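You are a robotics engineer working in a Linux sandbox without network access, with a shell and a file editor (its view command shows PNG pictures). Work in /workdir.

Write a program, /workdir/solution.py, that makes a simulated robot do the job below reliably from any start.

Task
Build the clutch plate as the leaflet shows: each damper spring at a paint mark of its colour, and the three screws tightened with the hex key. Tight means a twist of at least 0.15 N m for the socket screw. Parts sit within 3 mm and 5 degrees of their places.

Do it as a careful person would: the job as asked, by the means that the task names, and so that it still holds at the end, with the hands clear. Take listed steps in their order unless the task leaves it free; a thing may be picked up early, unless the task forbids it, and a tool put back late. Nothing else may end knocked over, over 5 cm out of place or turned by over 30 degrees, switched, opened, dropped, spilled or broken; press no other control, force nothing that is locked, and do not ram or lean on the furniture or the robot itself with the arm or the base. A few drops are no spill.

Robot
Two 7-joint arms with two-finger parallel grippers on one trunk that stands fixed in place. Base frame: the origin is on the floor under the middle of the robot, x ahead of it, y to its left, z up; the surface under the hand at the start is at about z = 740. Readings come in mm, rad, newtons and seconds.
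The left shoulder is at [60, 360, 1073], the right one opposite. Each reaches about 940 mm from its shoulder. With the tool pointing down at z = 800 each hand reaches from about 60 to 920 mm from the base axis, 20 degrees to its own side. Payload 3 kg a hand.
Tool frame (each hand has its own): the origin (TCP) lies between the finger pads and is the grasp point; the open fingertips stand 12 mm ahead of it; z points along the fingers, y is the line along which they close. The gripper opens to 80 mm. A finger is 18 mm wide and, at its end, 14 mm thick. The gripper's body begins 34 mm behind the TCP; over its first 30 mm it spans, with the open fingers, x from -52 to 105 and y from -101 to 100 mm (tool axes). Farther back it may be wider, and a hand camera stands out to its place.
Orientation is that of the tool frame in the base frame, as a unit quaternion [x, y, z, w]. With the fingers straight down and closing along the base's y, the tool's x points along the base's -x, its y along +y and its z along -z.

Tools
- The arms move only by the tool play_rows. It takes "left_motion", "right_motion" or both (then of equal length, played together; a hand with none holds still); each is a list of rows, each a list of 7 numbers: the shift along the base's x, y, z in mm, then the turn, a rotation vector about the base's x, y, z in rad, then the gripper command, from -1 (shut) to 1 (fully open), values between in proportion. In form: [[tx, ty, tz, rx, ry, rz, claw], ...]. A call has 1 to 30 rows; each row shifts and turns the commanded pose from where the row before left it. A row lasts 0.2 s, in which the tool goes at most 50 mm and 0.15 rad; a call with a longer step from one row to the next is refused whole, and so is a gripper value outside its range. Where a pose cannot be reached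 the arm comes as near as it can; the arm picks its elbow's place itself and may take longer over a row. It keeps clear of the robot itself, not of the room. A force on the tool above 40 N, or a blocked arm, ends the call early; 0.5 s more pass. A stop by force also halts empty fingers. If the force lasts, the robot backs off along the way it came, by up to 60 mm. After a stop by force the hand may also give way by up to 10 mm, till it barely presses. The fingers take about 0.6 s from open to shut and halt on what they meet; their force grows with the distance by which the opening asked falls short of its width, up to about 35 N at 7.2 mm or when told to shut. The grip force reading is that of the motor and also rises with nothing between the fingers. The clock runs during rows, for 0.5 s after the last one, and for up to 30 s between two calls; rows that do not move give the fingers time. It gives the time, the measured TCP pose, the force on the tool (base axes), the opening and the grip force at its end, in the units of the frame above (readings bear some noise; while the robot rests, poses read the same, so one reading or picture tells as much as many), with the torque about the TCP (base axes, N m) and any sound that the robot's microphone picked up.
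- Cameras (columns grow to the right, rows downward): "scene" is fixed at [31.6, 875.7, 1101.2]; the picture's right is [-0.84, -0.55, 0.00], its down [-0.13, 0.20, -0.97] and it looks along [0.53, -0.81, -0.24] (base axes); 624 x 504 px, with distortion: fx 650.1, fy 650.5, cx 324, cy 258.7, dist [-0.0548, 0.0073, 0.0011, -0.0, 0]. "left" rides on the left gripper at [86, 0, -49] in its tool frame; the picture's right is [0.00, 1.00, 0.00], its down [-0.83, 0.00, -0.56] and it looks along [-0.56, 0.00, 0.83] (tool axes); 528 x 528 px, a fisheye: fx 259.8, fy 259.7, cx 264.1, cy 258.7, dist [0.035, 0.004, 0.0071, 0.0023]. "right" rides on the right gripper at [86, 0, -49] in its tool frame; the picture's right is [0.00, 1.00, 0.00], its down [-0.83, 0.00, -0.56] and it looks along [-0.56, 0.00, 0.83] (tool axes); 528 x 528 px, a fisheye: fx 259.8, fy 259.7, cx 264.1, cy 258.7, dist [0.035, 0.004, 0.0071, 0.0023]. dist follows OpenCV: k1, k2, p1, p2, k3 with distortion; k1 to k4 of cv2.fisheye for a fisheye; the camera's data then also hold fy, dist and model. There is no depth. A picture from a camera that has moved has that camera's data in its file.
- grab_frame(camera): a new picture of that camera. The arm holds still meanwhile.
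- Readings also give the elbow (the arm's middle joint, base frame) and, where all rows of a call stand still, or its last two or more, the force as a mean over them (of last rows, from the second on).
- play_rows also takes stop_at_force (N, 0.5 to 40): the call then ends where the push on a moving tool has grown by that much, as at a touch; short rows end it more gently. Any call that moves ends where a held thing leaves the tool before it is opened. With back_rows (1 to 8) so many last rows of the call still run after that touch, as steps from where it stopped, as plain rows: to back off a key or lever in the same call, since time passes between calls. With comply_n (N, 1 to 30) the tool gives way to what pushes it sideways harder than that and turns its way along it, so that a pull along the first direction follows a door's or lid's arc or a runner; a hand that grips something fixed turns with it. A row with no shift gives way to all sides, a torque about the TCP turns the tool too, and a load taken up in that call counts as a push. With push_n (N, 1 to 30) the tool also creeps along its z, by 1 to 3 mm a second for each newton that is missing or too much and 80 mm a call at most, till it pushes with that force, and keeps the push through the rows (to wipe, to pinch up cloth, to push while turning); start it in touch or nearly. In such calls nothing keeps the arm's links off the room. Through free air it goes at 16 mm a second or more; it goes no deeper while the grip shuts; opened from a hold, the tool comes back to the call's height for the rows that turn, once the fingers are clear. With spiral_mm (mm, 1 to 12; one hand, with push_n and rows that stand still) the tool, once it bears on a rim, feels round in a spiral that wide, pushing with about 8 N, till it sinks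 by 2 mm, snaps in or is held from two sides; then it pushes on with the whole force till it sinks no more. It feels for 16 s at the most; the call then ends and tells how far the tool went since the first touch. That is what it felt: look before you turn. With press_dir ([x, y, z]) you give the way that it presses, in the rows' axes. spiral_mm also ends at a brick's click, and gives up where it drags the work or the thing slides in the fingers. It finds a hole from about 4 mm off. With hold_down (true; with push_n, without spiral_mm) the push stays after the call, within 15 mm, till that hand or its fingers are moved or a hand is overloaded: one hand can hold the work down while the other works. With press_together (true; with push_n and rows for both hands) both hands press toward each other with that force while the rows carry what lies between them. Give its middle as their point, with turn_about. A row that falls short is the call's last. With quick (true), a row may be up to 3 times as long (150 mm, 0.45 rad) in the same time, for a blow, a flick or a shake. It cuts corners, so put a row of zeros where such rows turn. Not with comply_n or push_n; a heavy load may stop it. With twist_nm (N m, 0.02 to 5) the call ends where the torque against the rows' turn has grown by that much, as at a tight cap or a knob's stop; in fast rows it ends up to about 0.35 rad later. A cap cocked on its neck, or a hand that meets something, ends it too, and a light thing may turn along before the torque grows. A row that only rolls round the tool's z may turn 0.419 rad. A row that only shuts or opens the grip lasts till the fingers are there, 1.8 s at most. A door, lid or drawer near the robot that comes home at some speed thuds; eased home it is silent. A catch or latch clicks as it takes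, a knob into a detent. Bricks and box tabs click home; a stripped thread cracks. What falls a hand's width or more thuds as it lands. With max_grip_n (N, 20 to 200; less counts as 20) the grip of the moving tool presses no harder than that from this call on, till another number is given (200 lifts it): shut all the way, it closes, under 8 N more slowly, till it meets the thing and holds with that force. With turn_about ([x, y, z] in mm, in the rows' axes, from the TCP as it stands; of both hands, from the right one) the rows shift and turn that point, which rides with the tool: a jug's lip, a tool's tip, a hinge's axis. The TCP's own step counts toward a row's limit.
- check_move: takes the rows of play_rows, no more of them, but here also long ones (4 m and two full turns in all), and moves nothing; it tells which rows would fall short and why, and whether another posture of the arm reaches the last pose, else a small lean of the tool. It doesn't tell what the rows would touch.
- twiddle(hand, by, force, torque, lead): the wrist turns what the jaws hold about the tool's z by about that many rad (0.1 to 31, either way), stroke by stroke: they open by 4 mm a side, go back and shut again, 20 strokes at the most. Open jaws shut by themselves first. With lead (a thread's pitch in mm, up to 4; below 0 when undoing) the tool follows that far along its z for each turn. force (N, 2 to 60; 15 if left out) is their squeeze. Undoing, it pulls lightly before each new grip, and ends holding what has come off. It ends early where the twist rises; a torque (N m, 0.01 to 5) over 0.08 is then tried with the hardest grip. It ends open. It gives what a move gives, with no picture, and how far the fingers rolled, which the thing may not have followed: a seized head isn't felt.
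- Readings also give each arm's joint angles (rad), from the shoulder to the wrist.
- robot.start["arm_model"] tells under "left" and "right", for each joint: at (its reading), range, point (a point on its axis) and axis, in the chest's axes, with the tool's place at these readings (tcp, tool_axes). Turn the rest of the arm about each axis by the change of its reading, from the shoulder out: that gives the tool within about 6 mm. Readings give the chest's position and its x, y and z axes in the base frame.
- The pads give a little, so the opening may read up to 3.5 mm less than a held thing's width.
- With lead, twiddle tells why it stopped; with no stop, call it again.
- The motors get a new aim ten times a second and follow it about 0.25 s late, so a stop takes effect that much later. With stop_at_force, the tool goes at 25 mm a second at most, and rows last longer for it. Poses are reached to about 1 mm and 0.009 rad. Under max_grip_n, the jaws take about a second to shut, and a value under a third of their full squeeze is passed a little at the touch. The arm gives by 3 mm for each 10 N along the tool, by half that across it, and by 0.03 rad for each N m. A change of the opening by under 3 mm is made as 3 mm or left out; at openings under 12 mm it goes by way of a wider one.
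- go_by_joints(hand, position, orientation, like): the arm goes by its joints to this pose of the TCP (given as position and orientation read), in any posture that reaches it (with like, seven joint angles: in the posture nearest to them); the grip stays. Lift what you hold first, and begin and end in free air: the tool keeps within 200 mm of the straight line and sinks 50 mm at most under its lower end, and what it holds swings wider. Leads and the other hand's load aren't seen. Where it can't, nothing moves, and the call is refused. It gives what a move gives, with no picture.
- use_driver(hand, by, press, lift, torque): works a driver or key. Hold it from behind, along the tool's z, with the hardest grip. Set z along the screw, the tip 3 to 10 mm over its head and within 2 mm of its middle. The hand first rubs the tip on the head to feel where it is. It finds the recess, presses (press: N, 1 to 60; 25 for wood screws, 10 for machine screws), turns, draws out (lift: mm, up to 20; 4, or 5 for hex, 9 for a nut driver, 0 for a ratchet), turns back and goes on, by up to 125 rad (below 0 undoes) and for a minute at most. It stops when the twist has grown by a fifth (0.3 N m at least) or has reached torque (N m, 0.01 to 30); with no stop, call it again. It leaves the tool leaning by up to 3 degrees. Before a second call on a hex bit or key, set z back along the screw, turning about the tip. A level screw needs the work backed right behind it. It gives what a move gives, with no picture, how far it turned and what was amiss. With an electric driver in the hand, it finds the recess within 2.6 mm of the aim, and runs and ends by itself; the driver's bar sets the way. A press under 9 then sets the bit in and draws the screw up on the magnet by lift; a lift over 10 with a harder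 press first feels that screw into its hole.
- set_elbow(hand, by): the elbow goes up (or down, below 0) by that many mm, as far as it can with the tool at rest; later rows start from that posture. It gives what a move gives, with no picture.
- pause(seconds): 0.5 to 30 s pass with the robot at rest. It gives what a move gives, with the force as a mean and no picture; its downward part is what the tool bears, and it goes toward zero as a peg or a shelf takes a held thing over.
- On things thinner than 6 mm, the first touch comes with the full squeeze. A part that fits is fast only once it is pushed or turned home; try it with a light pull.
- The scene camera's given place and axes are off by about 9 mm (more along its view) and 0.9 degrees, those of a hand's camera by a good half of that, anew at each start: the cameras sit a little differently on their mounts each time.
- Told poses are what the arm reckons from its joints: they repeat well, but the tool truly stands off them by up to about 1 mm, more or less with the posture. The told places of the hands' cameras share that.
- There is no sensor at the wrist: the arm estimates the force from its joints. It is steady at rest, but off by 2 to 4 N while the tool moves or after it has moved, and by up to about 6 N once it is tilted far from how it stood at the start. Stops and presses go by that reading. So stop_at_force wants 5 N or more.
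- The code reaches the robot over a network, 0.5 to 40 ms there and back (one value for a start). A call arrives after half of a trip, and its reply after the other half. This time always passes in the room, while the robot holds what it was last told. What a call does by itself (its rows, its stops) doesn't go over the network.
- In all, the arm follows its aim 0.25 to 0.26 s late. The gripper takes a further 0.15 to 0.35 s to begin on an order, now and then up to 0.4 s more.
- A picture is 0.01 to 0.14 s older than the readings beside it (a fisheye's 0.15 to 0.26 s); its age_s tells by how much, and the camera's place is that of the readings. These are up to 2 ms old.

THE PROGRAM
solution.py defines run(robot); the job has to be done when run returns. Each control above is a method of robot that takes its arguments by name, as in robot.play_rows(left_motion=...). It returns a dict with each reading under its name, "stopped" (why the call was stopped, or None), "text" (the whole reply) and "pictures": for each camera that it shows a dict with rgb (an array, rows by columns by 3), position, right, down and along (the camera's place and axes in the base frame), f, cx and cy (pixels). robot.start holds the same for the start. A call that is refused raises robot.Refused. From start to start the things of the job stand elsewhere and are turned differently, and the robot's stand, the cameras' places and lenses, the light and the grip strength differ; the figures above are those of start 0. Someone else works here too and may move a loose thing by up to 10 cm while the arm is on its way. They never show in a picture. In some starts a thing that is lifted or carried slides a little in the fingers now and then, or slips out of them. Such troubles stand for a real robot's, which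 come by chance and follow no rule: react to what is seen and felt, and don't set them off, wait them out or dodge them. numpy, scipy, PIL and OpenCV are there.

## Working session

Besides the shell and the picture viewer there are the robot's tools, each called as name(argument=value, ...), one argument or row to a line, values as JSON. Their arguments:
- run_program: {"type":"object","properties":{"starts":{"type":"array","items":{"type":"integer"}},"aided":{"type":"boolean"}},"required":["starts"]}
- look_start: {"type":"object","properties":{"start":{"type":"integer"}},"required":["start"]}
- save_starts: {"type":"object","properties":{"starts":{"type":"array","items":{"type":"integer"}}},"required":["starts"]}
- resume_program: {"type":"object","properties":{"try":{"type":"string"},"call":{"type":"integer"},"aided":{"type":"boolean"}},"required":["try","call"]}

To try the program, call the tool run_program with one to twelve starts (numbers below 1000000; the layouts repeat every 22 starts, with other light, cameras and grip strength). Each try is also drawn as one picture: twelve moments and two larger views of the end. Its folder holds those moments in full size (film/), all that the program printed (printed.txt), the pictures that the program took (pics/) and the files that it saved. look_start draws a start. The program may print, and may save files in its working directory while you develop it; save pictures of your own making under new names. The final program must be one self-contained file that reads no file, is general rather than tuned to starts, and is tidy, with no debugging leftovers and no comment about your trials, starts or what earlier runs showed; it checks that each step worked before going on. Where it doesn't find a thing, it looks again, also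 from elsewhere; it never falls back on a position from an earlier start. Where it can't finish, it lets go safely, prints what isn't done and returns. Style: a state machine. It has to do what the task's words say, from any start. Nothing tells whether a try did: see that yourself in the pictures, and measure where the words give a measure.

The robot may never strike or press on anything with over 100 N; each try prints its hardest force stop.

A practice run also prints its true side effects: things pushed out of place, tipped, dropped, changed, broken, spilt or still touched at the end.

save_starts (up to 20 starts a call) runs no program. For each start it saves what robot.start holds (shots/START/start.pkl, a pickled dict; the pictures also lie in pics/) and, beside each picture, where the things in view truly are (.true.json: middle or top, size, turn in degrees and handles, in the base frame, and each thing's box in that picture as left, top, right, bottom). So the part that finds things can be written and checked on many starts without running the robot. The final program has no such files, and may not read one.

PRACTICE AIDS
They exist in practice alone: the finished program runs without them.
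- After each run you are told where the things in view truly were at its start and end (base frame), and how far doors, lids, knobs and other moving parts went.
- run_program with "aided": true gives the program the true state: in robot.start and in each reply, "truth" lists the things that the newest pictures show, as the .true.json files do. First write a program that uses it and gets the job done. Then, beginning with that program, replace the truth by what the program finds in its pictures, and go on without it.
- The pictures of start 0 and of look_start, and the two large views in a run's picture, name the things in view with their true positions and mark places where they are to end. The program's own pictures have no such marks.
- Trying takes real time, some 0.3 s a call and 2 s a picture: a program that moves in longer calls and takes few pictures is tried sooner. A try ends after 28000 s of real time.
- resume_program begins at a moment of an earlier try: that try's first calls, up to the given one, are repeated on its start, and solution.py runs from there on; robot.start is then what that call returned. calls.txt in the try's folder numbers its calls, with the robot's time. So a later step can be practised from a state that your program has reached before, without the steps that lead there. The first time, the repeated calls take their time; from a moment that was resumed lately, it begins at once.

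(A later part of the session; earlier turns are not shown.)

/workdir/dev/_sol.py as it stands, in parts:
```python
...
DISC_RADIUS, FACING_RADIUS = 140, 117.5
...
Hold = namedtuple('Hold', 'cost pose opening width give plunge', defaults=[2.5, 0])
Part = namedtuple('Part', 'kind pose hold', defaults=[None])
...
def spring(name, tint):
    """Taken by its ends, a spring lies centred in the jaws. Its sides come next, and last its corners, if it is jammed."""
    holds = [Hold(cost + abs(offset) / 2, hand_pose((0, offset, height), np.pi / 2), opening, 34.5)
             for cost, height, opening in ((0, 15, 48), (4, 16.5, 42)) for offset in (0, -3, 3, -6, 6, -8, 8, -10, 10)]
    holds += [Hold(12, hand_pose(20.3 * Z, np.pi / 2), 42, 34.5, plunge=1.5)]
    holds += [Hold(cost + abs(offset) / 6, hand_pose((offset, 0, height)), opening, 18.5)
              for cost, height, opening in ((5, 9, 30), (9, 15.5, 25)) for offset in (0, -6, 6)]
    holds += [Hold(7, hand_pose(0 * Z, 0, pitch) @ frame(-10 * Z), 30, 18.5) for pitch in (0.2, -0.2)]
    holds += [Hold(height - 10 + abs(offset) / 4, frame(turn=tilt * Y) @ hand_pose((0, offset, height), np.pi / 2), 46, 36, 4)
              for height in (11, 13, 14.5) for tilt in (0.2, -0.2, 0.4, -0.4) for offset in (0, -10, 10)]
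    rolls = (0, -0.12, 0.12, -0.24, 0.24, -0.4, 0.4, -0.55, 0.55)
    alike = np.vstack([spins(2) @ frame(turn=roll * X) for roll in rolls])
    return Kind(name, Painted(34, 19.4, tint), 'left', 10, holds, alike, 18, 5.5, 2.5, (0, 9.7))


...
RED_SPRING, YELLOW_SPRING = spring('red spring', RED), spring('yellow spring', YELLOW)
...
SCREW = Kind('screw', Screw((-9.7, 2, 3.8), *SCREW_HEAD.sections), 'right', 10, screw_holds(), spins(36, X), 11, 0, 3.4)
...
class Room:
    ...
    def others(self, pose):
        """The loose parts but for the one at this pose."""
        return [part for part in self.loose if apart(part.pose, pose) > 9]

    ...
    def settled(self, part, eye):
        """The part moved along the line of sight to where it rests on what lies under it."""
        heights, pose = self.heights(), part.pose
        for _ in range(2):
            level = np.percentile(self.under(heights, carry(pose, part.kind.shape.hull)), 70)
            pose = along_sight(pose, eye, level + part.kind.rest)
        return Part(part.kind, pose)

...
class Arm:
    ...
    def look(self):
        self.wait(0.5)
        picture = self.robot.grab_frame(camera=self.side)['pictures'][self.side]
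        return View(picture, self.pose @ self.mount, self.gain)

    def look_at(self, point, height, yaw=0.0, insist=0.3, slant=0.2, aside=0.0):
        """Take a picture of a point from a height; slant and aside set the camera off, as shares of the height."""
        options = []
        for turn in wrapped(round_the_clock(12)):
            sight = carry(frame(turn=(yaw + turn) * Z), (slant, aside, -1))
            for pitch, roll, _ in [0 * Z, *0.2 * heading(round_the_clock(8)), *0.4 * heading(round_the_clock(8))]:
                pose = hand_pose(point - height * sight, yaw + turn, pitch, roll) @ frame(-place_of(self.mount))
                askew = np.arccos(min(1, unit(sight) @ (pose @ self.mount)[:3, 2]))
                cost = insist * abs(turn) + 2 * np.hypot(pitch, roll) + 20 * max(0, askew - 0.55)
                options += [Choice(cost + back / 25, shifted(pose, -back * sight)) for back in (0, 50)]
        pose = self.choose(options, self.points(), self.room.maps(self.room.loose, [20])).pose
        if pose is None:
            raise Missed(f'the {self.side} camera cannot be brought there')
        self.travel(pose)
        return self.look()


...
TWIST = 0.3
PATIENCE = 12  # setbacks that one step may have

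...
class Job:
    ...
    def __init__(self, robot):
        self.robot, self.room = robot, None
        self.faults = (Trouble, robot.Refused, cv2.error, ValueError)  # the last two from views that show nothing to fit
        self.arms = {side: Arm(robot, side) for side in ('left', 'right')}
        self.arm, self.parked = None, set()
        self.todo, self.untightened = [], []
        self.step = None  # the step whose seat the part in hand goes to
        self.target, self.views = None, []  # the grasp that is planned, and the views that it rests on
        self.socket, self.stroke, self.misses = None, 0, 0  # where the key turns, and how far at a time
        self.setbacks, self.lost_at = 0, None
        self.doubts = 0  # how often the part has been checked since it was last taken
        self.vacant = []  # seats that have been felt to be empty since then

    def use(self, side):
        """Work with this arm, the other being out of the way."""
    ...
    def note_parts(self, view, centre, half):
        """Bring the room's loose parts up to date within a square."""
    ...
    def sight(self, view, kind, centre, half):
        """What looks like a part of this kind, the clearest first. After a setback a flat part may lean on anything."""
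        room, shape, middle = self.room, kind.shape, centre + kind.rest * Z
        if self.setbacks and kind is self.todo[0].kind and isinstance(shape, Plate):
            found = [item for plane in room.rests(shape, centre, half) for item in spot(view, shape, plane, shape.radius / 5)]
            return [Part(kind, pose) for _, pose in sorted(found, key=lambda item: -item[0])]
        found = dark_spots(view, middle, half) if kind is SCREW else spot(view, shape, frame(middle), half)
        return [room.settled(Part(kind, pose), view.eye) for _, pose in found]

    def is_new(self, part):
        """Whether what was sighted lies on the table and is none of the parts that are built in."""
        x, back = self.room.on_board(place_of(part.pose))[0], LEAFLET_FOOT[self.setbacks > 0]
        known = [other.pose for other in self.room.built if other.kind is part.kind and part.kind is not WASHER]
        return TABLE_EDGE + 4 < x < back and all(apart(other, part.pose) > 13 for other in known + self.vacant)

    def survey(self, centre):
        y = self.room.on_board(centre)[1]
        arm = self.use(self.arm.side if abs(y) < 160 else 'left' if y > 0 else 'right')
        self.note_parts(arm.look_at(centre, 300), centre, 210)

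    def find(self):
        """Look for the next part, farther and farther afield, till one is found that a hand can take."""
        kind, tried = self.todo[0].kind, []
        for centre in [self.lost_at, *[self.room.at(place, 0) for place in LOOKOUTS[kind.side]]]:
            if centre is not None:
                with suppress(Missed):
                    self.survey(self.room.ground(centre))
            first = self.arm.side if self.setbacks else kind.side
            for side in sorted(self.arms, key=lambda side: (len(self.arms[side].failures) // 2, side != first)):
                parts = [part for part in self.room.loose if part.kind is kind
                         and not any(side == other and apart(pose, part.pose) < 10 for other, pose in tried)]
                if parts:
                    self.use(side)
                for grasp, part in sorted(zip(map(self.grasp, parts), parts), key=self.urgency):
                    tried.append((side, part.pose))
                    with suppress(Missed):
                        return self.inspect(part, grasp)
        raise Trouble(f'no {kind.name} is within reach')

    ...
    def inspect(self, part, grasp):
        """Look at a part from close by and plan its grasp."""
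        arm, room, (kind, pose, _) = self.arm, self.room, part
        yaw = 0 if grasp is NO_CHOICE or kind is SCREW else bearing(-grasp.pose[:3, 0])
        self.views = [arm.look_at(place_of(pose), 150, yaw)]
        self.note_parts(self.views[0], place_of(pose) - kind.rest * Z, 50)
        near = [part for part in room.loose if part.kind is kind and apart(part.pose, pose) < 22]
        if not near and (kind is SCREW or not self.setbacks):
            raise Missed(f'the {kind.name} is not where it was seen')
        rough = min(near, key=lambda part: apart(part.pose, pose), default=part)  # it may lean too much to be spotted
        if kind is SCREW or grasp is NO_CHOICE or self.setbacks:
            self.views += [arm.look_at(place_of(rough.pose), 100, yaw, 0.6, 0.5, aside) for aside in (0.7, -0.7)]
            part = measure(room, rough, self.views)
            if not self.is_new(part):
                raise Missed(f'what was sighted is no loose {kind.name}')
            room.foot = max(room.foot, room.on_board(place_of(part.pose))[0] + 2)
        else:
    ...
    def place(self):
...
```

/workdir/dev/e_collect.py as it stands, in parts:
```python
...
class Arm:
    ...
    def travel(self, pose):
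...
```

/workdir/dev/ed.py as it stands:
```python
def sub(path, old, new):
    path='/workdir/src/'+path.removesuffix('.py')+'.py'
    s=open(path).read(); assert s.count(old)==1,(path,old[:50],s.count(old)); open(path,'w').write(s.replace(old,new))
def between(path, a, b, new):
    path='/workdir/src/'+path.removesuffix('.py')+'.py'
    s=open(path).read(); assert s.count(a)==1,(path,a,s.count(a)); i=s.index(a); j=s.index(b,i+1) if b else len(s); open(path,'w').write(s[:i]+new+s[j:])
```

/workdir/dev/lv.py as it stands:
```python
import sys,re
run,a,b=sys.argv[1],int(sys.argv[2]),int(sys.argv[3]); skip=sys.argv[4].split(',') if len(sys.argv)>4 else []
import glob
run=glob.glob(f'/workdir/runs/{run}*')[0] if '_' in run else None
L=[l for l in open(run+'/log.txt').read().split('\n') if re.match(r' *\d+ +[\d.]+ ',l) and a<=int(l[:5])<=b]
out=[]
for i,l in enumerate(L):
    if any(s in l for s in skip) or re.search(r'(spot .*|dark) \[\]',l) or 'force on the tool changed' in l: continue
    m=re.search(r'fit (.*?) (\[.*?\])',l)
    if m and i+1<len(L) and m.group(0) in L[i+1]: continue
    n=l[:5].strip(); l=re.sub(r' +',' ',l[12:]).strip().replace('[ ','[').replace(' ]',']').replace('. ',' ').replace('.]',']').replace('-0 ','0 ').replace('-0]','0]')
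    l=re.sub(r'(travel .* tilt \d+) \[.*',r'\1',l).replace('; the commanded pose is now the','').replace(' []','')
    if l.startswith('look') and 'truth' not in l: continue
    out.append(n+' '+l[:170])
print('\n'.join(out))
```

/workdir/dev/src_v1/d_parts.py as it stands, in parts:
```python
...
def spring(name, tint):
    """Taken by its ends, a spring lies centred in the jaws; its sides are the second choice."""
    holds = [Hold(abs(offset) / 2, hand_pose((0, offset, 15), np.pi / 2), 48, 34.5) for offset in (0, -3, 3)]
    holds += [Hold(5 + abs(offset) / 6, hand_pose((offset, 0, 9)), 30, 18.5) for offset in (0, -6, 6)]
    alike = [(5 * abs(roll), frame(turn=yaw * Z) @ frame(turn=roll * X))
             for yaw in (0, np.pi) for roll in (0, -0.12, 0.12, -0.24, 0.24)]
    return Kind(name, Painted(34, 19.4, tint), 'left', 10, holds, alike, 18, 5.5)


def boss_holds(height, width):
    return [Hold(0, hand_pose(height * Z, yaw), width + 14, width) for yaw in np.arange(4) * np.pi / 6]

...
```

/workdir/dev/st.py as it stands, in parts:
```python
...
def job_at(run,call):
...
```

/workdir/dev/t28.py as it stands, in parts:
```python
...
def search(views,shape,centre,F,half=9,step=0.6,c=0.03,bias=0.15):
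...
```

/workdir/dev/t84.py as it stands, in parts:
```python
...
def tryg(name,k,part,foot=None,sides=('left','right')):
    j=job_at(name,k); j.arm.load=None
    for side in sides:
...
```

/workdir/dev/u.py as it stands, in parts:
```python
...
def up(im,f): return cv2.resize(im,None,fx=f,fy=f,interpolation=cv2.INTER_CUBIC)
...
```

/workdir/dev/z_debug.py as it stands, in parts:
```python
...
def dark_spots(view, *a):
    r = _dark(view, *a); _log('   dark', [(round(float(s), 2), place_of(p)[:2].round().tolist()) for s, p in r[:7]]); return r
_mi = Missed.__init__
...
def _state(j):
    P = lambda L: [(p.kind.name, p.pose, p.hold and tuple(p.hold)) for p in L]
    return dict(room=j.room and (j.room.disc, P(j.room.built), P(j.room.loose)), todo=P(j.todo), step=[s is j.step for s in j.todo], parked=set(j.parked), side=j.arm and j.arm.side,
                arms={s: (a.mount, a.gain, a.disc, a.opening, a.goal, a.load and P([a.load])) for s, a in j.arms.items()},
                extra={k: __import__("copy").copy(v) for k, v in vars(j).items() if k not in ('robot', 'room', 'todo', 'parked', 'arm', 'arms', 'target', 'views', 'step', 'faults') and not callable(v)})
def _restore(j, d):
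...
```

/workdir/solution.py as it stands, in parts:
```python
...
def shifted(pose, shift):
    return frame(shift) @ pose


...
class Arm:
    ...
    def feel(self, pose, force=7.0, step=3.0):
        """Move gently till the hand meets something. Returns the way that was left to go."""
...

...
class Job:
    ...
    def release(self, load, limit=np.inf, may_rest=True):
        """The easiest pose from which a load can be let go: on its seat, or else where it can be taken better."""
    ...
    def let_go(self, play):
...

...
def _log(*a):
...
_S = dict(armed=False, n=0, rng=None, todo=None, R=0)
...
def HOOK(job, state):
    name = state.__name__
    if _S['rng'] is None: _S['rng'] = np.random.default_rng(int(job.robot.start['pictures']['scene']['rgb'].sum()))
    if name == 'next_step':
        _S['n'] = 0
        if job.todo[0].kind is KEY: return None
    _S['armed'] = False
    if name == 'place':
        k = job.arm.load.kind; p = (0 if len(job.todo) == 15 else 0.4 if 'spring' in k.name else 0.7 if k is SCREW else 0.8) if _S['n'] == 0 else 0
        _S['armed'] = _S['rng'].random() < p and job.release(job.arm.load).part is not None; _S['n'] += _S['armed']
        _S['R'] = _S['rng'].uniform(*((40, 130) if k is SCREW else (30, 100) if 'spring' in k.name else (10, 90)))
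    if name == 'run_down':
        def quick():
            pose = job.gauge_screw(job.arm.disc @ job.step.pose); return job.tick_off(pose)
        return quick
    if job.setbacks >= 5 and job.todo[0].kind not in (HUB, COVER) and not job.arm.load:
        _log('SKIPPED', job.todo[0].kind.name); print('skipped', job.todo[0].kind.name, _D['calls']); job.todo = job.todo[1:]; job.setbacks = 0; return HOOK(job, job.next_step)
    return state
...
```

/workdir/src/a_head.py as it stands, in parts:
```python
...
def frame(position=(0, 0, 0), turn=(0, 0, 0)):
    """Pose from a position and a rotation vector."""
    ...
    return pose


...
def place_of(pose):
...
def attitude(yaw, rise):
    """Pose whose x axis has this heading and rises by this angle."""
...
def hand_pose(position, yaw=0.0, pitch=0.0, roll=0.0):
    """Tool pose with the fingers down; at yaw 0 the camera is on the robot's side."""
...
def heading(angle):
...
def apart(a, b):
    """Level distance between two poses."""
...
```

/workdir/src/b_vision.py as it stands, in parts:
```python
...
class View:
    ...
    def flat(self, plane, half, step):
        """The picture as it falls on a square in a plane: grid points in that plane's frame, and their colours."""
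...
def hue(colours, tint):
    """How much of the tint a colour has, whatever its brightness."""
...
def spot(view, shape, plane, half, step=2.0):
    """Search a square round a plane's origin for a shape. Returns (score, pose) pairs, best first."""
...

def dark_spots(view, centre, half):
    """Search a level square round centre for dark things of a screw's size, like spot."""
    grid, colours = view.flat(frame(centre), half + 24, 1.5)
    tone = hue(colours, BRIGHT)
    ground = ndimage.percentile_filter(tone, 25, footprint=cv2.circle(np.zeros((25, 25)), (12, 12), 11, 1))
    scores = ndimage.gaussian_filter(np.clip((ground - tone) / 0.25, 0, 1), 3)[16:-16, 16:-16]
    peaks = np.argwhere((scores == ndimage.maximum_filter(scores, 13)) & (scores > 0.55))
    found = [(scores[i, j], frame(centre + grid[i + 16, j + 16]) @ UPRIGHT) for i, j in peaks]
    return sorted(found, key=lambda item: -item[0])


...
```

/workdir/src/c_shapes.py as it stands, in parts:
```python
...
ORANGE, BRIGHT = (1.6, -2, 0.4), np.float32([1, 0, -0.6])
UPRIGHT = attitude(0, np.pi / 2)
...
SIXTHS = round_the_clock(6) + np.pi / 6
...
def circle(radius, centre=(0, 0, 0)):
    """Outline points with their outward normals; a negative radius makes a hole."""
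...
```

```bash
cd /workdir; cat > dev/t90.py <<'E'
import re,glob,collections
S=collections.defaultdict(lambda:[0,0,[]])
for f in sorted(glob.glob('/workdir/runs/02[4-8]*/log.txt')):
    L=open(f).read().split('\n'); aim=None
    for i,l in enumerate(L):
        m=re.search(r'aim (red|yellow) spring .*axis \[(.*?)\] cost (\S+) hold (\d+)',l)
        if m: aim=(int(m.group(4)),float(m.group(2).split()[1]))
        if aim and re.search(r'grip \w+ 0 ->',l) and 'feel' in L[i-1]:
            w=float(l.split()[-1]); ok=w>10; S[aim[0]][not ok]+=1; S[aim[0]][2].append((f[14:26],round(aim[1]),w)); aim=None
for k in sorted(S): print(k,S[k][:2],S[k][2] if k>=18 else '')
Q=collections.defaultdict(list)
for f in sorted(glob.glob('/workdir/runs/02[4-8]*/log.txt')):
    L=open(f).read().split('\n')
    for i,l in enumerate(L):
        m=re.search(r'fit (hub|cover|friction washer|preload ring) \[([\d, ]+)\] q=(\S+)',l); m2=i+1<len(L) and re.search(r'fit (hub|cover|friction washer|preload ring) \[(\d+)\] q=(\S+)',L[i+1])
        if m and m2 and ',' in m.group(2): Q[m.group(1)].append((float(m.group(3)),float(m2.group(3)),f[14:26],l[:5].strip()))
for k in Q: print(k,len(Q[k]),sorted(Q[k])[:16])
E
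python dev/t90.py; python dev/lv.py 028_start226 225 330 "spot,STATE recover,grip" | cut -c1-170 | head -50
```

```text
0 [275, 0] 
1 [11, 0] 
2 [4, 0] 
5 [2, 0] 
7 [2, 0] 
9 [1, 0] 
14 [1, 0] 
15 [1, 0] 
16 [1, 0] 
18 [2, 2] [('024_start154', 0, 0.0), ('024_start154', 0, 17.6), ('026_start207', 24, 17.5), ('026_start214', 26, 0.0)]
19 [3, 0] [('026_start214', 24, 17.8), ('028_start220', -30, 18.5), ('028_start230', -17, 18.6)]
23 [0, 1] [('028_start220', -23, 0.0)]
42 [1, 0] [('028_start241', -29, 35.4)]
50 [0, 2] [('028_start222', 20, 0.0), ('028_start222', 24, 0.0)]
57 [0, 1] [('028_start222', 25, 0.0)]
58 [0, 2] [('028_start222', -26, 0.0), ('028_start222', -25, 0.0)]
62 [0, 2] [('028_start222', 28, 0.0), ('028_start222', 23, 0.0)]
friction washer 195 [(0.06, 0.06, '028_start221', '501'), (0.07, 0.11, '028_start221', '436'), (0.09, 0.27, '026_start200', '613'), (0.11, 0.11, '026_start200', '457'), (0.11, 0.13, '026_start200', '504'), (0.13, 0.14, '026_start207', '982'), (0.16, 0.14, '026_start207', '970'), (0.16, 0.15, '026_start200', '625'), (0.16, 0.16, '026_start200', '445'), (0.17, 0.17, '026_start200', '559'), (0.18, 0.31, '026_start209', '61'), (0.19, 0.21, '026_start200', '570'), (0.19, 0.21, '026_start207', '1015'), (0.19, 0.22, '026_start200', '540'), (0.19, 0.24, '026_start200', '573'), (0.2, 0.18, '026_start200', '492')]
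hub 186 [(0.03, 0.01, '028_start232', '86'), (0.03, 0.02, '028_start235', '85'), (0.05, 0.04, '028_start220', '83'), (0.06, 0.1, '026_start206', '217'), (0.06, 0.12, '026_start206', '305'), (0.06, 0.13, '026_start206', '174'), (0.07, 0.11, '026_start206', '261'), (0.07, 0.14, '026_start206', '369'), (0.08, 0.1, '026_start201', '269'), (0.08, 0.11, '026_start198', '113'), (0.08, 0.13, '026_start201', '242'), (0.09, 0.12, '026_start201', '378'), (0.09, 0.12, '026_start206', '354'), (0.09, 0.17, '026_start201', '324'), (0.1, 0.11, '026_start204', '146'), (0.1, 0.12, '026_start201', '336')]
preload ring 98 [(0.06, 0.09, '026_start199', '649'), (0.07, 0.07, '026_start199', '785'), (0.08, 0.08, '026_start199', '683'), (0.08, 0.1, '026_start199', '616'), (0.09, 0.17, '026_start199', '717'), (0.1, 0.14, '026_start199', '751'), (0.35, 0.43, '026_start218', '981'), (0.36, 0.52, '026_start218', '1053'), (0.37, 0.52, '026_start218', '1063'), (0.38, 0.41, '026_start207', '1143'), (0.38, 0.44, '026_start207', '1327'), (0.39, 0.47, '026_start218', '1022'), (0.4, 0.37, '026_start207', '1130'), (0.4, 0.42, '026_start218', '1133'), (0.4, 0.43, '026_start207', '1281'), (0.4, 0.45, '026_start207', '1083')]
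cover 118 [(0.19, 0.21, '026_start204', '999'), (0.21, 0.31, '026_start204', '1005'), (0.22, 0.23, '028_start220', '843'), (0.24, 0.27, '025_start179', '613'), (0.24, 0.3, '026_start204', '1091'), (0.25, 0.26, '025_start179', '549'), (0.25, 0.26, '026_start199', '859'), (0.25, 0.28, '025_start179', '618'), (0.25, 0.3, '025_start179', '590'), (0.25, 0.3, '025_start179', '595'), (0.26, 0.2, '026_start204', '1158'), (0.26, 0.28, '025_start179', '567'), (0.26, 0.28, '026_start204', '1095'), (0.26, 0.28, '026_start204', '1192'), (0.26, 0.29, '026_start204', '1218'), (0.26, 0.31, '025_start179', '543')]
225 loose [([877.0, 5.0, 750.0], 0), ([728.0, -47.0, 804.0], 0)]
226 travel right [772.7 -79.1 898.4] yaw -35 tilt 0
228 loose [([877.0, 5.0, 750.0], 0)]
229 travel right [789.4 -96 848.4] yaw 25 tilt 0
232 travel right [731.2 31.3 848.4] yaw 25 tilt 0
234 fit red spring [228, 231, 234] q=0.30 [738.2 -49.3 791.3] d [0 0 0] deg [0 0 0]
234 fit red spring [234] q=0.43 [738.3 -49.3 791.1] d [0.1 0 -0.3] deg [0 0 0]
234 MISSED what was sighted is no loose red spring
235 travel right [652.9 -280.5 996.7] yaw 0 tilt 0
237 loose [([877.0, 5.0, 750.0], 0)]
237 TROUBLE no red spring is within reach
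239 STATE find red spring 11
239 MISSED the right camera cannot be brought there
240 travel right [400 -360 1370] yaw 0 tilt 0
240 MISSED the left camera cannot be brought there
241 travel left [671.4 232.9 1000.8] yaw 0 tilt 0
243 loose [([877.0, 5.0, 750.0], 0)]
244 travel left [781.2 323 988.8] yaw 0 tilt 0
246 loose [([877.0, 5.0, 750.0], 0)]
247 travel left [601.2 342.8 988.8] yaw 0 tilt 0
249 loose [([877.0, 5.0, 750.0], 0)]
250 travel left [687.1 -57.4 1028.8] yaw 60 tilt 0
252 loose [([880.0, 5.0, 750.0], 0)]
253 travel left [601.5 72.8 1000.8] yaw 0 tilt 0
255 loose [([880.0, 5.0, 750.0], 0), ([729.0, -50.0, 801.0], 0)]
256 travel left [758.1 -3.8 899.1] yaw 55 tilt 0
258 loose [([880.0, 5.0, 750.0], 0)]
260 travel left [682.1 -109 849.1] yaw -65 tilt 0
265 travel left [729.9 30.8 849.1] yaw 25 tilt 0
267 fit red spring [258, 262, 267] q=0.56 [741.9 -54.4 784.4] d [0 0 0] deg [0 0 0]
267 fit red spring [267] q=0.66 [745.8 -57.1 779.7] d [4 -2.6 -4.7] deg [0 0 0]
267 MISSED what was sighted is no loose red spring
268 travel left [400 470 1250] yaw 0 tilt 0
269 travel right [652.9 -280.5 996.7] yaw 0 tilt 0
271 loose [([880.0, 5.0, 750.0], 0)]
271 TROUBLE no red spring is within reach
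273 STATE find red spring 11
273 MISSED the right camera cannot be brought there
274 travel right [400 -360 1370] yaw 0 tilt 0
274 MISSED the left camera cannot be brought there
275 travel left [671.4 232.9 1000.8] yaw 0 tilt 0
277 loose [([880.0, 5.0, 750.0], 0)]
278 travel left [781.2 323 988.8] yaw 0 tilt 0
280 loose [([880.0, 5.0, 750.0], 0)]
281 travel left [601.2 342.8 988.8] yaw 0 tilt 0
283 loose [([880.0, 5.0, 750.0], 0)]
284 travel left [687.1 -57.4 1028.8] yaw 60 tilt 0
286 loose [([879.0, 5.0, 750.0], 0)]
287 travel left [601.5 72.8 1000.8] yaw 0 tilt 0
289 loose [([879.0, 5.0, 750.0], 0)]
```

```bash
cd /workdir; cat > dev/t91.py <<'E'
import re,glob,collections
Q=collections.defaultdict(list)
for f in sorted(glob.glob('/workdir/runs/02[4-8]*/log.txt')):
    L=open(f).read().split('\n')
    for i,l in enumerate(L):
        m=re.search(r'fit (hub|cover|friction washer|preload ring|red spring|yellow spring|screw) \[([\d, ]+)\] q=(\S+)',l); m2=i+2<len(L) and re.search(r'fit (hub|cover|friction washer|preload ring|red spring|yellow spring|screw) \[(\d+)\] q=(\S+)',L[i+1])
        if m and m2 and ',' in m.group(2) and ' aim ' in L[i+2]:
            a=re.search(r'aim \D+ \[(.*?)\].*truth (.*)',L[i+2]); p=[float(x) for x in a.group(1).split()]; T=eval(a.group(2))
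            e=min([((t[0][0]-p[0])**2+(t[0][1]-p[1])**2)**.5 for t in T],default=99)
            Q[m.group(1).split()[-1],e<4].append((float(m.group(3)),float(m2.group(3)),f[14:17]+f[23:26],int(l[:5])))
for k in sorted(Q): print(k,len(Q[k]),sorted(Q[k],reverse=not k[1])[:12])
E
python dev/t91.py
```

```text
('cover', False) 19 [(0.3, 0.32, '025179', 638), (0.29, 0.33, '025179', 518), (0.29, 0.31, '025179', 643), (0.28, 0.27, '025179', 524), (0.27, 0.34, '025179', 708), (0.27, 0.3, '025179', 713), (0.27, 0.3, '025179', 690), (0.27, 0.3, '025179', 685), (0.27, 0.3, '025179', 661), (0.27, 0.3, '025179', 572), (0.27, 0.28, '025179', 666), (0.26, 0.31, '025179', 543)]
('cover', True) 90 [(0.21, 0.31, '026204', 1005), (0.24, 0.3, '026204', 1091), (0.26, 0.2, '026204', 1158), (0.26, 0.28, '026204', 1095), (0.26, 0.29, '026204', 1218), (0.28, 0.25, '026204', 1212), (0.29, 0.31, '028232', 691), (0.3, 0.24, '026204', 1152), (0.3, 0.4, '028232', 697), (0.33, 0.38, '028230', 576), (0.34, 0.19, '028230', 570), (0.34, 0.39, '026207', 1480)]
('hub', False) 11 [(0.19, 0.28, '026201', 302), (0.19, 0.21, '026201', 308), (0.18, 0.28, '028237', 116), (0.18, 0.25, '026212', 194), (0.18, 0.24, '026204', 165), (0.17, 0.21, '028237', 122), (0.14, 0.21, '026204', 203), (0.14, 0.19, '026204', 197), (0.13, 0.23, '026206', 151), (0.11, 0.23, '026206', 413), (0.11, 0.19, '026206', 349)]
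('hub', True) 100 [(0.21, 0.4, '026204', 171), (0.22, 0.31, '028241', 100), (0.23, 0.38, '028241', 106), (0.25, 0.26, '026214', 142), (0.25, 0.27, '026214', 136), (0.28, 0.25, '026207', 149), (0.33, 0.22, '026207', 143), (0.33, 0.36, '028221', 113), (0.33, 0.42, '028221', 107), (0.38, 0.4, '028220', 141), (0.38, 0.43, '028227', 109), (0.38, 0.49, '026212', 129)]
('ring', True) 61 [(0.44, 0.63, '028232', 612), (0.47, 0.58, '028232', 618), (0.52, 0.58, '026204', 898), (0.53, 0.61, '028221', 580), (0.54, 0.63, '026211', 926), (0.54, 0.68, '028220', 654), (0.56, 0.66, '026204', 894), (0.56, 0.68, '028241', 634), (0.57, 0.69, '026214', 583), (0.57, 0.82, '028221', 584), (0.58, 0.6, '028230', 507), (0.58, 0.69, '026211', 846)]
('screw', False) 24 [(0.63, 0.59, '024154', 590), (0.62, 0.62, '024154', 624), (0.6, 0.65, '024154', 619), (0.57, 0.55, '024154', 595), (0.53, 0.25, '024154', 571), (0.52, 0.48, '028226', 961), (0.51, 0.46, '028226', 772), (0.5, 0.41, '028226', 629), (0.48, 0.41, '028226', 1068), (0.47, 0.38, '028226', 861), (0.46, 0.59, '028221', 914), (0.46, 0.52, '028221', 1177)]
('screw', True) 321 [(0.42, 0.38, '026214', 876), (0.44, 0.43, '025189', 541), (0.46, 0.66, '026214', 870), (0.47, 0.52, '024165', 424), (0.47, 0.53, '025189', 534), (0.48, 0.45, '028241', 879), (0.48, 0.56, '025189', 599), (0.48, 0.76, '025189', 595), (0.49, 0.5, '026211', 1230), (0.49, 0.64, '025189', 504), (0.49, 0.65, '025189', 498), (0.49, 0.66, '028241', 848)]
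('spring', False) 2 [(0.19, 0.2, '026218', 637), (0.18, 0.19, '026218', 732)]
('spring', True) 400 [(0.25, 0.56, '028226', 132), (0.29, 0.53, '025193', 148), (0.3, 0.47, '028222', 426), (0.32, 0.65, '024170', 136), (0.33, 0.49, '025180', 102), (0.33, 0.51, '026218', 277), (0.34, 0.31, '024155', 141), (0.34, 0.33, '024154', 184), (0.34, 0.4, '026218', 187), (0.34, 0.5, '024155', 112), (0.35, 0.4, '026200', 326), (0.35, 0.44, '026214', 171)]
('washer', False) 6 [(0.26, 0.21, '026200', 556), (0.24, 0.25, '026200', 593), (0.22, 0.21, '026200', 590), (0.19, 0.24, '026200', 573), (0.19, 0.21, '026207', 1015), (0.19, 0.21, '026200', 570)]
('washer', True) 158 [(0.18, 0.31, '026209', 61), (0.19, 0.22, '026200', 540), (0.21, 0.22, '026200', 110), (0.24, 0.3, '026200', 104), (0.24, 0.33, '026214', 468), (0.26, 0.38, '026214', 462), (0.27, 0.34, '026214', 69), (0.27, 0.34, '028238', 480), (0.27, 0.42, '028238', 484), (0.28, 0.41, '026199', 555), (0.29, 0.29, '026206', 68), (0.29, 0.34, '026214', 63)]
```

```bash
cd /workdir; cat dev/ed.py; cat dev/mk.sh; cat dev/rp.py; cat dev/t85.py | head -50; cat dev/t84.py | head -30
```

```text
def sub(path, old, new):
    path='/workdir/src/'+path.removesuffix('.py')+'.py'
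    s=open(path).read(); assert s.count(old)==1,(path,old[:50],s.count(old)); open(path,'w').write(s.replace(old,new))
def between(path, a, b, new):
    path='/workdir/src/'+path.removesuffix('.py')+'.py'
    s=open(path).read(); assert s.count(a)==1,(path,a,s.count(a)); i=s.index(a); j=s.index(b,i+1) if b else len(s); open(path,'w').write(s[:i]+new+s[j:])
#!/bin/bash
# mk.sh [extra python]
cd /workdir; cat src/[a-z]_*.py dev/z_debug.py > solution.py; echo "$1" >> solution.py; python3 -c "import solution"
from lib import *
from u import load
def looks(run):
    L=pickle.load(open(f'/workdir/runs/{run}/looks.pkl','rb')); return {x[1]:x for x in L if x[0]=='look'}
def view(run,n,cache={}):
    if run not in cache: cache[run]=looks(run)
    _,n,side,tool,mount,gain,disc,ld,truth=cache[run][n]
    v=View(load(sorted((f for f in glob.glob(f'/workdir/runs/{run}/pics/*.png') if not f.split('/')[-1].startswith('000')),key=lambda f:int(f.split('/')[-1].split('_')[0]))[sorted(cache[run]).index(n)]),tool@mount,gain); v.tool,v.disc,v.load,v.truth,v.side=tool,disc,ld,truth,side
    return v
def small(im,w): return cv2.resize(im,(w,w*im.shape[0]//im.shape[1]),interpolation=cv2.INTER_AREA)
def film(run,i=-1): return np.array(__import__('PIL.Image').Image.open(sorted(glob.glob(f'/workdir/runs/{run}/film/*'))[i]).convert('RGB'))
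exec(open('/workdir/dev/t84.py').read().split("tryg('026")[0])
for run,k in (('026_start207',310),('026_start204',378)):
  for a in SIXTHS[[0,1,3,5]]:
    for rise in (0.4,-0.4,0):
        tryg(run,k,Part(RED_SPRING,frame(52*heading(a)+(12.3 if rise else 6)*Z)@attitude(a+np.pi/2,rise)),sides=['left'])
from st import *
def tryg(name,k,part,foot=None,sides=('left','right')):
    j=job_at(name,k); j.arm.load=None
    for side in sides:
        a=j.arm=j.arms[side]; j.room.disc=a.disc; a.load=None; p=Part(part.kind,a.disc@part.pose); j.room.foot=foot or 165; t=time.time(); g=j.grasp(p)
        print(name[4:],side,place_of(part.pose),'cost %.1f'%g.cost,g.hold and (tuple(g.hold[2:5]),'slant %.0f'%np.degrees(slant_of(g.pose)),place_of(inverse(a.disc)@g.pose)),'%.0fs'%(time.time()-t))
tryg('026_start211',283,Part(RED_SPRING,frame((196,98,-28))@attitude(np.radians(97),0)),198)
tryg('026_start218',415,Part(YELLOW_SPRING,frame((176,-131,-28))@attitude(np.radians(93),0)),178)
for a in SIXTHS:
    for rise in (0.4,-0.4,0):
        tryg('026_start207',310,Part(RED_SPRING,frame(52*heading(a)+(12.3 if rise else 6)*Z)@attitude(a+np.pi/2,rise)),sides=['left'])
```

```bash
cd /workdir; cat > dev/e40.py <<'E'
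from ed import *
between('d_parts','    holds += [Hold(cost + abs(offset) / 6','    rolls = (','''    holds += [Hold(5 + abs(offset) / 6, hand_pose((offset, 0, 9)), 30, 18.5) for offset in (0, -6, 6)]
    holds += [Hold(7, hand_pose(0 * Z, 0, pitch) @ frame(-10 * Z), 30, 18.5) for pitch in (0.2, -0.2)]
    holds += [Hold(12, hand_pose((offset, 0, 15.5)), 25, 18.5, plunge=1.5) for offset in (0, -6, 6)]
    holds += [Hold(0, hand_pose(end * X, 0, pitch) @ frame(-10 * Z), 26, 18.5, 4, 2)
              for end in (10, -10, 14, -14) for pitch in (0.25, -0.25, 0.45, -0.45)]
    holds += [Hold(height - 6 + abs(offset) / 4, frame(turn=tilt * Y) @ hand_pose((0, offset, height), np.pi / 2), 46, 36, 4, 4)
              for height in (11, 14) for tilt in (0.2, -0.2, 0.4, -0.4) for offset in (0, -10, 10)]
''')
sub('d_parts','Its sides come next, and last its corners, if it is jammed."""','Its sides come next; a jammed one is taken by what sticks up."""')
sub('f_arm','for back in (0, 50)]','for back in (0, 50, 120)]')
sub('b_vision','''def dark_spots(view, centre, half):
    """Search a level square round centre for dark things of a screw's size, like spot."""
    grid, colours = view.flat(frame(centre), half + 24, 1.5)
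    tone = hue(colours, BRIGHT)
    ground = ndimage.percentile_filter(tone, 25, footprint=cv2.circle(np.zeros((25, 25)), (12, 12), 11, 1))
''','''def dark_spots(view, centre, half, before=None):
    """Search a level square round centre for things of a screw's size, like spot.

    They are darker than what lies round them, or than an earlier view from the same place."""
    grid, colours = view.flat(frame(centre), half + 24, 1.5)
    tone = hue(colours, BRIGHT)
    if before:
        ground = hue(before.flat(frame(centre), half + 24, 1.5)[1], BRIGHT)
    else:
        ground = ndimage.percentile_filter(tone, 25, footprint=cv2.circle(np.zeros((25, 25)), (12, 12), 11, 1))
''')
sub('h_job','''        self.vacant = []  # seats that have been felt to be empty since then
''','''        self.vacant = []  # seats that have been felt to be empty since then
        self.record = None  # a view of the closed plate without screws, with the arm and the pose that it is from
''')
sub('h_job','''        found = dark_spots(view, middle, half) if kind is SCREW else spot(view, shape, frame(middle), half)
        return [room.settled(Part(kind, pose), view.eye) for _, pose in found]
''','''        found = dark_spots(view, middle, half) if kind is SCREW else spot(view, shape, frame(middle), half)
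        parts = [room.settled(Part(kind, pose), view.eye) for _, pose in found]
        return [part for part in parts if kind is not SCREW or apart(part.pose, room.disc) > CLUTTER_RADIUS]
''')
sub('h_job','''        self.note_parts(arm.look_at(centre, 300), centre, 210)
''','''        self.note_parts(arm.look_at(centre, 300), centre, 210)
        if self.setbacks and self.todo[0].kind is SCREW and apart(frame(centre), self.room.disc) < DISC_RADIUS + 60:
            self.search_plate()

    def record_plate(self):
        view = self.arm.look_at(place_of(self.room.disc), 240)
        self.record = view, self.arm.side, self.arm.goal

    def search_plate(self):
        """Among the plate's dark openings, a fallen screw only shows by comparison with the earlier view."""
        room, (before, side, pose) = self.room, self.record
        self.use(side).travel(pose)
        view = self.arm.look()
        for _, pose in dark_spots(view, place_of(room.disc) + SCREW.rest * Z, DISC_RADIUS, before):
            part = room.settled(Part(SCREW, pose), view.eye)
            if self.is_new(part) and apart(part.pose, room.disc) < DISC_RADIUS:
                room.loose = [part, *room.others(part.pose)]
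''')
sub('h_job','''        kind, tried = self.todo[0].kind, []
''','''        kind, tried = self.todo[0].kind, []
        if kind is SCREW and not self.record:
            self.record_plate()
''')
sub('h_job','''        if not near and (kind is SCREW or not self.setbacks):
''','''        if not near and (not self.setbacks or (kind is SCREW and apart(pose, room.disc) > DISC_RADIUS)):
''')
sub('h_job','''PATIENCE = 12''','''CLUTTER_RADIUS = 100  # within it, the plate has dark openings that look like screws
PATIENCE = 12''')
E
cd dev && python e40.py && cd .. && dev/mk.sh && cat dev/lib.py | head -20; cat > dev/t92.py <<'E'
exec(open('/workdir/dev/t84.py').read().split("tryg('026")[0])
for run,k in (('028_start222',410),('028_start220',410),('028_start227',300)):
  for a in SIXTHS[[0,1,2,3,4,5]]:
    j=job_at(run,k)
    p=Part(RED_SPRING,frame(52*heading(a)+12.3*Z)@attitude(a+np.pi/2,0.43))
    if any(apart(j.room.disc@p.pose,b.pose)<10 for b in j.room.built): continue
    for rise in (0.43,-0.43):
        tryg(run,k,Part(RED_SPRING,frame(52*heading(a)+12.3*Z)@attitude(a+np.pi/2,rise)),sides=['left'])
for run,k,xy in (('028_start221',849,(-37,93)),('028_start226',1054,(25,-83)),('028_start227',773,(-50,-85)),('028_start235',758,(7,-87))):
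    tryg(run,k,Part(SCREW,frame((*xy,10.5))@UPRIGHT))
tryg('028_start230',817,Part(SCREW,frame((-7,31,26.5))@UPRIGHT))
E
cd dev; OMP_NUM_THREADS=1 python t92.py
```

```text
import sys,pickle,glob,json,time
src=''.join(open(f).read() for f in sorted(glob.glob('/workdir/src/[a-z]_*.py')))
if open('/workdir/dev/_sol.py').read()!=src: open('/workdir/dev/_sol.py','w').write(src)
from _sol import *
import _sol as S
from u import save,tile,label,gam,up
np.set_printoptions(precision=2,suppress=True,linewidth=200)
def rec(path):
    r=pickle.load(open(f'/workdir/runs/{path}.pkl','rb')); h=list(r['pictures'])[0]; s=r['state']
    return r['pictures'][h],(frame(s[h+'_position'],Rotation.from_quat(s[h+'_orientation']).as_rotvec()) if h!='scene' else None),r
def overlay(view,sets,centre=None,half=100,f=3,g=0.7):
    if centre is None: x0=y0=0; im=view.rgb
    else:
        u,v=np.round(view.project(np.array(centre,float))).astype(int); x0,y0=u-half,v-half
        im=np.pad(view.rgb,((300,300),(300,300),(0,0)))[y0+300:y0+300+2*half,x0+300:x0+300+2*half]
    im=gam(up(np.clip(im,0,255).astype(np.uint8),f),g)
    for pts,col in zip(sets,[(0,255,0),(255,0,255),(0,255,255),(255,255,255)]*9):
        for q in (view.project(pts)-[x0,y0]+0.5)*f-0.5:
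            x,y=np.round(q).astype(int)
            if 0<=x<im.shape[1]-1 and 0<=y<im.shape[0]-1: im[y:y+2,x:x+2]=col
start222 left [ 0.  52.  12.3] cost 21.2 ((26, 18.5, 4), 'slant 12', array([-13.03,  54.14,  27.9 ])) 1sTraceback (most recent call last):
  File "/workdir/dev/t92.py", line 8, in <module>
    tryg(run,k,Part(RED_SPRING,frame(52*heading(a)+12.3*Z)@attitude(a+np.pi/2,rise)),sides=['left'])
    ~~~~^^^^^^^^^^^^^^^^^^^^^^^^^^^^^^^^^^^^^^^^^^^^^^^^^^^^^^^^^^^^^^^^^^^^^^^^^^^^^^^^^^^^^^^^^^^^
  File "<string>", line 5, in tryg
  File "/workdir/dev/_sol.py", line 1269, in grasp
    cost = choice.cost + self.release(load, best.cost - choice.cost, not stood_up).cost
                         ~~~~~~~~~~~~^^^^^^^^^^^^^^^^^^^^^^^^^^^^^^^^^^^^^^^^^^^^^
  File "/workdir/dev/_sol.py", line 1290, in release
    best = self.arm.choose(options, hand_points(round(load.hold.width + 4)), [(self.room.heights(1), 0)], 50)
  File "/workdir/dev/_sol.py", line 900, in choose
    owners, poses = np.repeat(np.arange(len(options)), list(map(len, stacks))), np.vstack(stacks)
                                                                                ~~~~~~~~~^^^^^^^^
    return _nx.concatenate(arrs, 0, dtype=dtype, casting=casting)
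           ~~~~~~~~~~~~~~~^^^^^^^^^^^^^^^^^^^^^^^^^^^^^^^^^^^^^^^
ValueError: need at least one array to concatenate
```

```bash
cd /workdir/dev; sed -i 's/tryg(run,k,Part(RED_SPRING/tryg(run,k,Part(j.todo[0].kind/' t92.py; OMP_NUM_THREADS=1 python t92.py
```

```text
start222 left [ 0.  52.  12.3] cost 21.2 ((26, 18.5, 4), 'slant 12', array([-13.03,  54.14,  27.9 ])) 1s
start222 left [ 0.  52.  12.3] cost 19.4 ((25, 18.5, 2.5), 'slant 28', array([-0.82, 55.68, 28.49])) 0s
start222 left [-45.03 -26.    12.3 ] cost 19.6 ((25, 18.5, 2.5), 'slant 28', array([-48.64, -27.13,  28.49])) 0s
start222 left [-45.03 -26.    12.3 ] cost 20.9 ((26, 18.5, 4), 'slant 17', array([-52.55, -17.58,  27.72])) 1s
start222 left [ 45.03 -26.    12.3 ] cost 30.0 ((46, 36, 4), 'slant 21', array([ 47.85, -29.5 ,  28.91])) 0s
start222 left [ 45.03 -26.    12.3 ] cost 28.9 ((46, 36, 4), 'slant 21', array([ 49.47, -26.69,  28.91])) 0s
start220 left [ 0.  52.  12.3] cost 19.8 ((25, 18.5, 2.5), 'slant 28', array([ 0.82, 55.68, 28.49])) 0s
start220 left [ 0.  52.  12.3] cost 19.9 ((25, 18.5, 2.5), 'slant 28', array([-0.82, 55.68, 28.49])) 0s
start227 left [ 0.  52.  12.3] cost 19.4 ((25, 18.5, 2.5), 'slant 28', array([ 0.82, 55.68, 28.49])) 0s
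start227 left [ 0.  52.  12.3] cost 19.8 ((25, 18.5, 2.5), 'slant 28', array([-0.82, 55.68, 28.49])) 0s
start227 left [-45.03 -26.    12.3 ] cost 20.0 ((25, 18.5, 2.5), 'slant 28', array([-48.64, -27.13,  28.49])) 1s
start227 left [-45.03 -26.    12.3 ] cost 19.5 ((25, 18.5, 2.5), 'slant 28', array([-47.81, -28.55,  28.49])) 0s
start227 left [ 45.03 -26.    12.3 ] cost 19.6 ((25, 18.5, 2.5), 'slant 28', array([ 47.81, -28.55,  28.49])) 1s
start227 left [ 45.03 -26.    12.3 ] cost 19.4 ((25, 18.5, 2.5), 'slant 28', array([ 48.64, -27.13,  28.49])) 0s
start221 left [-37.   93.   10.5] cost 0.7 ((22, 12.2, 2.5), 'slant 0', array([-37. ,  93. ,  23.5])) 0s
start221 right [-37.   93.   10.5] cost 0.7 ((22, 12.2, 2.5), 'slant 0', array([-37. ,  93. ,  23.5])) 0s
start226 left [ 25.  -83.   10.5] cost inf None 0s
start226 right [ 25.  -83.   10.5] cost 4.8 ((22, 12.2, 2.5), 'slant 0', array([ 26.88, -88.17,  25.8 ])) 0s
start227 left [-50.  -85.   10.5] cost 0.7 ((22, 12.2, 2.5), 'slant 0', array([-50. , -85. ,  23.5])) 0s
start227 right [-50.  -85.   10.5] cost 0.6 ((22, 12.2, 2.5), 'slant 0', array([-50. , -85. ,  23.5])) 0s
start235 left [  7.  -87.   10.5] cost 4.0 ((22, 12.2, 2.5), 'slant 0', array([  7. , -92.5,  25.8])) 1s
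start235 right [  7.  -87.   10.5] cost 4.8 ((22, 12.2, 2.5), 'slant 0', array([  7. , -92.5,  25.8])) 1s
start230 left [-7.  31.  26.5] cost 3.8 ((22, 12.2, 2.5), 'slant 0', array([-8.03, 33.82, 41.8 ])) 1s
start230 right [-7.  31.  26.5] cost 3.9 ((22, 12.2, 2.5), 'slant 0', array([-7. , 34. , 41.8])) 1s
```

```bash
cd /workdir/dev; python - <<'E'
from ed import *
sub('d_parts','Hold(12, hand_pose((offset, 0, 15.5)), 25, 18.5, plunge=1.5)','Hold(18, hand_pose((offset, 0, 15.5)), 25, 18.5, plunge=3)')
s=open('hook_slip2.txt').read()
s=s.replace("p = (0 if len(job.todo) == 15 else 0.4 if 'spring' in k.name else 0.7 if k is SCREW else 0.8) if _S['n'] == 0 else 0","p = (0.9, 0.5, 0)[min(_S['n'], 2)] if k is SCREW else 0")
s=s.replace("(40, 130) if k is SCREW","(40, 115) if k is SCREW")
s=s.replace("    if name == 'run_down':","""        if 'spring' in k.name and _S['n'] == 0 and _S['rng'].random() < 0.3 and (rel := job.release(job.arm.load)).part is not None:
            _S['n'] += 1
            def jam():
                a = job.arm; job.step = rel.part; off = (a.disc @ rel.part.pose)[:3, 0] * _S['rng'].uniform(4, 9) * _S['rng'].choice([-1, 1])
                a.travel(shifted(rel.pose, off + 18 * Z)); a.feel(shifted(rel.pose, off + 8 * Z)); _log('   ! TESTSLIP the held thing left the tool', place_of(a.goal))
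                job.let_go(10); return job.check
            return jam
    if name == 'run_down':""")
open('hook_slip3.txt','w').write(s)
E
cd ..; dev/mk.sh "$(cat dev/hook_slip3.txt)"; tail -32 solution.py
```

```text
def _w(a, pose, joints):
    if a.load and _S['armed']:
        Q = np.linspace(a.joints, joints, 60); d = np.array([apart(a.reach(q), a.disc) for q in Q]); q = Q[np.argmax(d <= max(_S['R'], d.min() + 8))]
        if _swing(a, a.reach(q), q): _shed(a, [a.goal]); raise Trouble('test slip')
    return _swing(a, pose, joints)
Arm.follow, Arm.swing = _f, _w
def HOOK(job, state):
    name = state.__name__
    if _S['rng'] is None: _S['rng'] = np.random.default_rng(int(job.robot.start['pictures']['scene']['rgb'].sum()))
    if name == 'next_step':
        _S['n'] = 0
        if job.todo[0].kind is KEY: return None
    _S['armed'] = False
    if name == 'place':
        k = job.arm.load.kind; p = (0.9, 0.5, 0)[min(_S['n'], 2)] if k is SCREW else 0
        _S['armed'] = _S['rng'].random() < p and job.release(job.arm.load).part is not None; _S['n'] += _S['armed']
        _S['R'] = _S['rng'].uniform(*((40, 115) if k is SCREW else (30, 100) if 'spring' in k.name else (10, 90)))
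        if 'spring' in k.name and _S['n'] == 0 and _S['rng'].random() < 0.3 and (rel := job.release(job.arm.load)).part is not None:
            _S['n'] += 1
            def jam():
                a = job.arm; job.step = rel.part; off = (a.disc @ rel.part.pose)[:3, 0] * _S['rng'].uniform(4, 9) * _S['rng'].choice([-1, 1])
                a.travel(shifted(rel.pose, off + 18 * Z)); a.feel(shifted(rel.pose, off + 8 * Z)); _log('   ! TESTSLIP the held thing left the tool', place_of(a.goal))
                job.let_go(10); return job.check
            return jam
    if name == 'run_down':
        def quick():
            pose = job.gauge_screw(job.arm.disc @ job.step.pose); return job.tick_off(pose)
        return quick
    if job.setbacks >= 5 and job.todo[0].kind not in (HUB, COVER) and not job.arm.load:
        _log('SKIPPED', job.todo[0].kind.name); print('skipped', job.todo[0].kind.name, _D['calls']); job.todo = job.todo[1:]; job.setbacks = 0; return HOOK(job, job.next_step)
    return state
PATIENCE = 6
```

```bash
cd /workdir; sed -i "s/'target', 'views', 'step', 'faults')/'target', 'views', 'step', 'faults', 'record')/" dev/z_debug.py; sed -i "s/_log('   dark', \[/_log('   diff' if len(a) > 2 else '   dark', [/" dev/z_debug.py; dev/mk.sh "$(cat dev/hook_slip3.txt)"; grep -n "diff' if" solution.py | cut -c1-120; df -h /workdir | tail -1
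```

```text
1825:    r = _dark(view, *a); _log('   diff' if len(a) > 2 else '   dark', [(round(float(s), 2), place_of(p)[:2].round()
/dev/vda        252G  2.4G   79G   3% /
```

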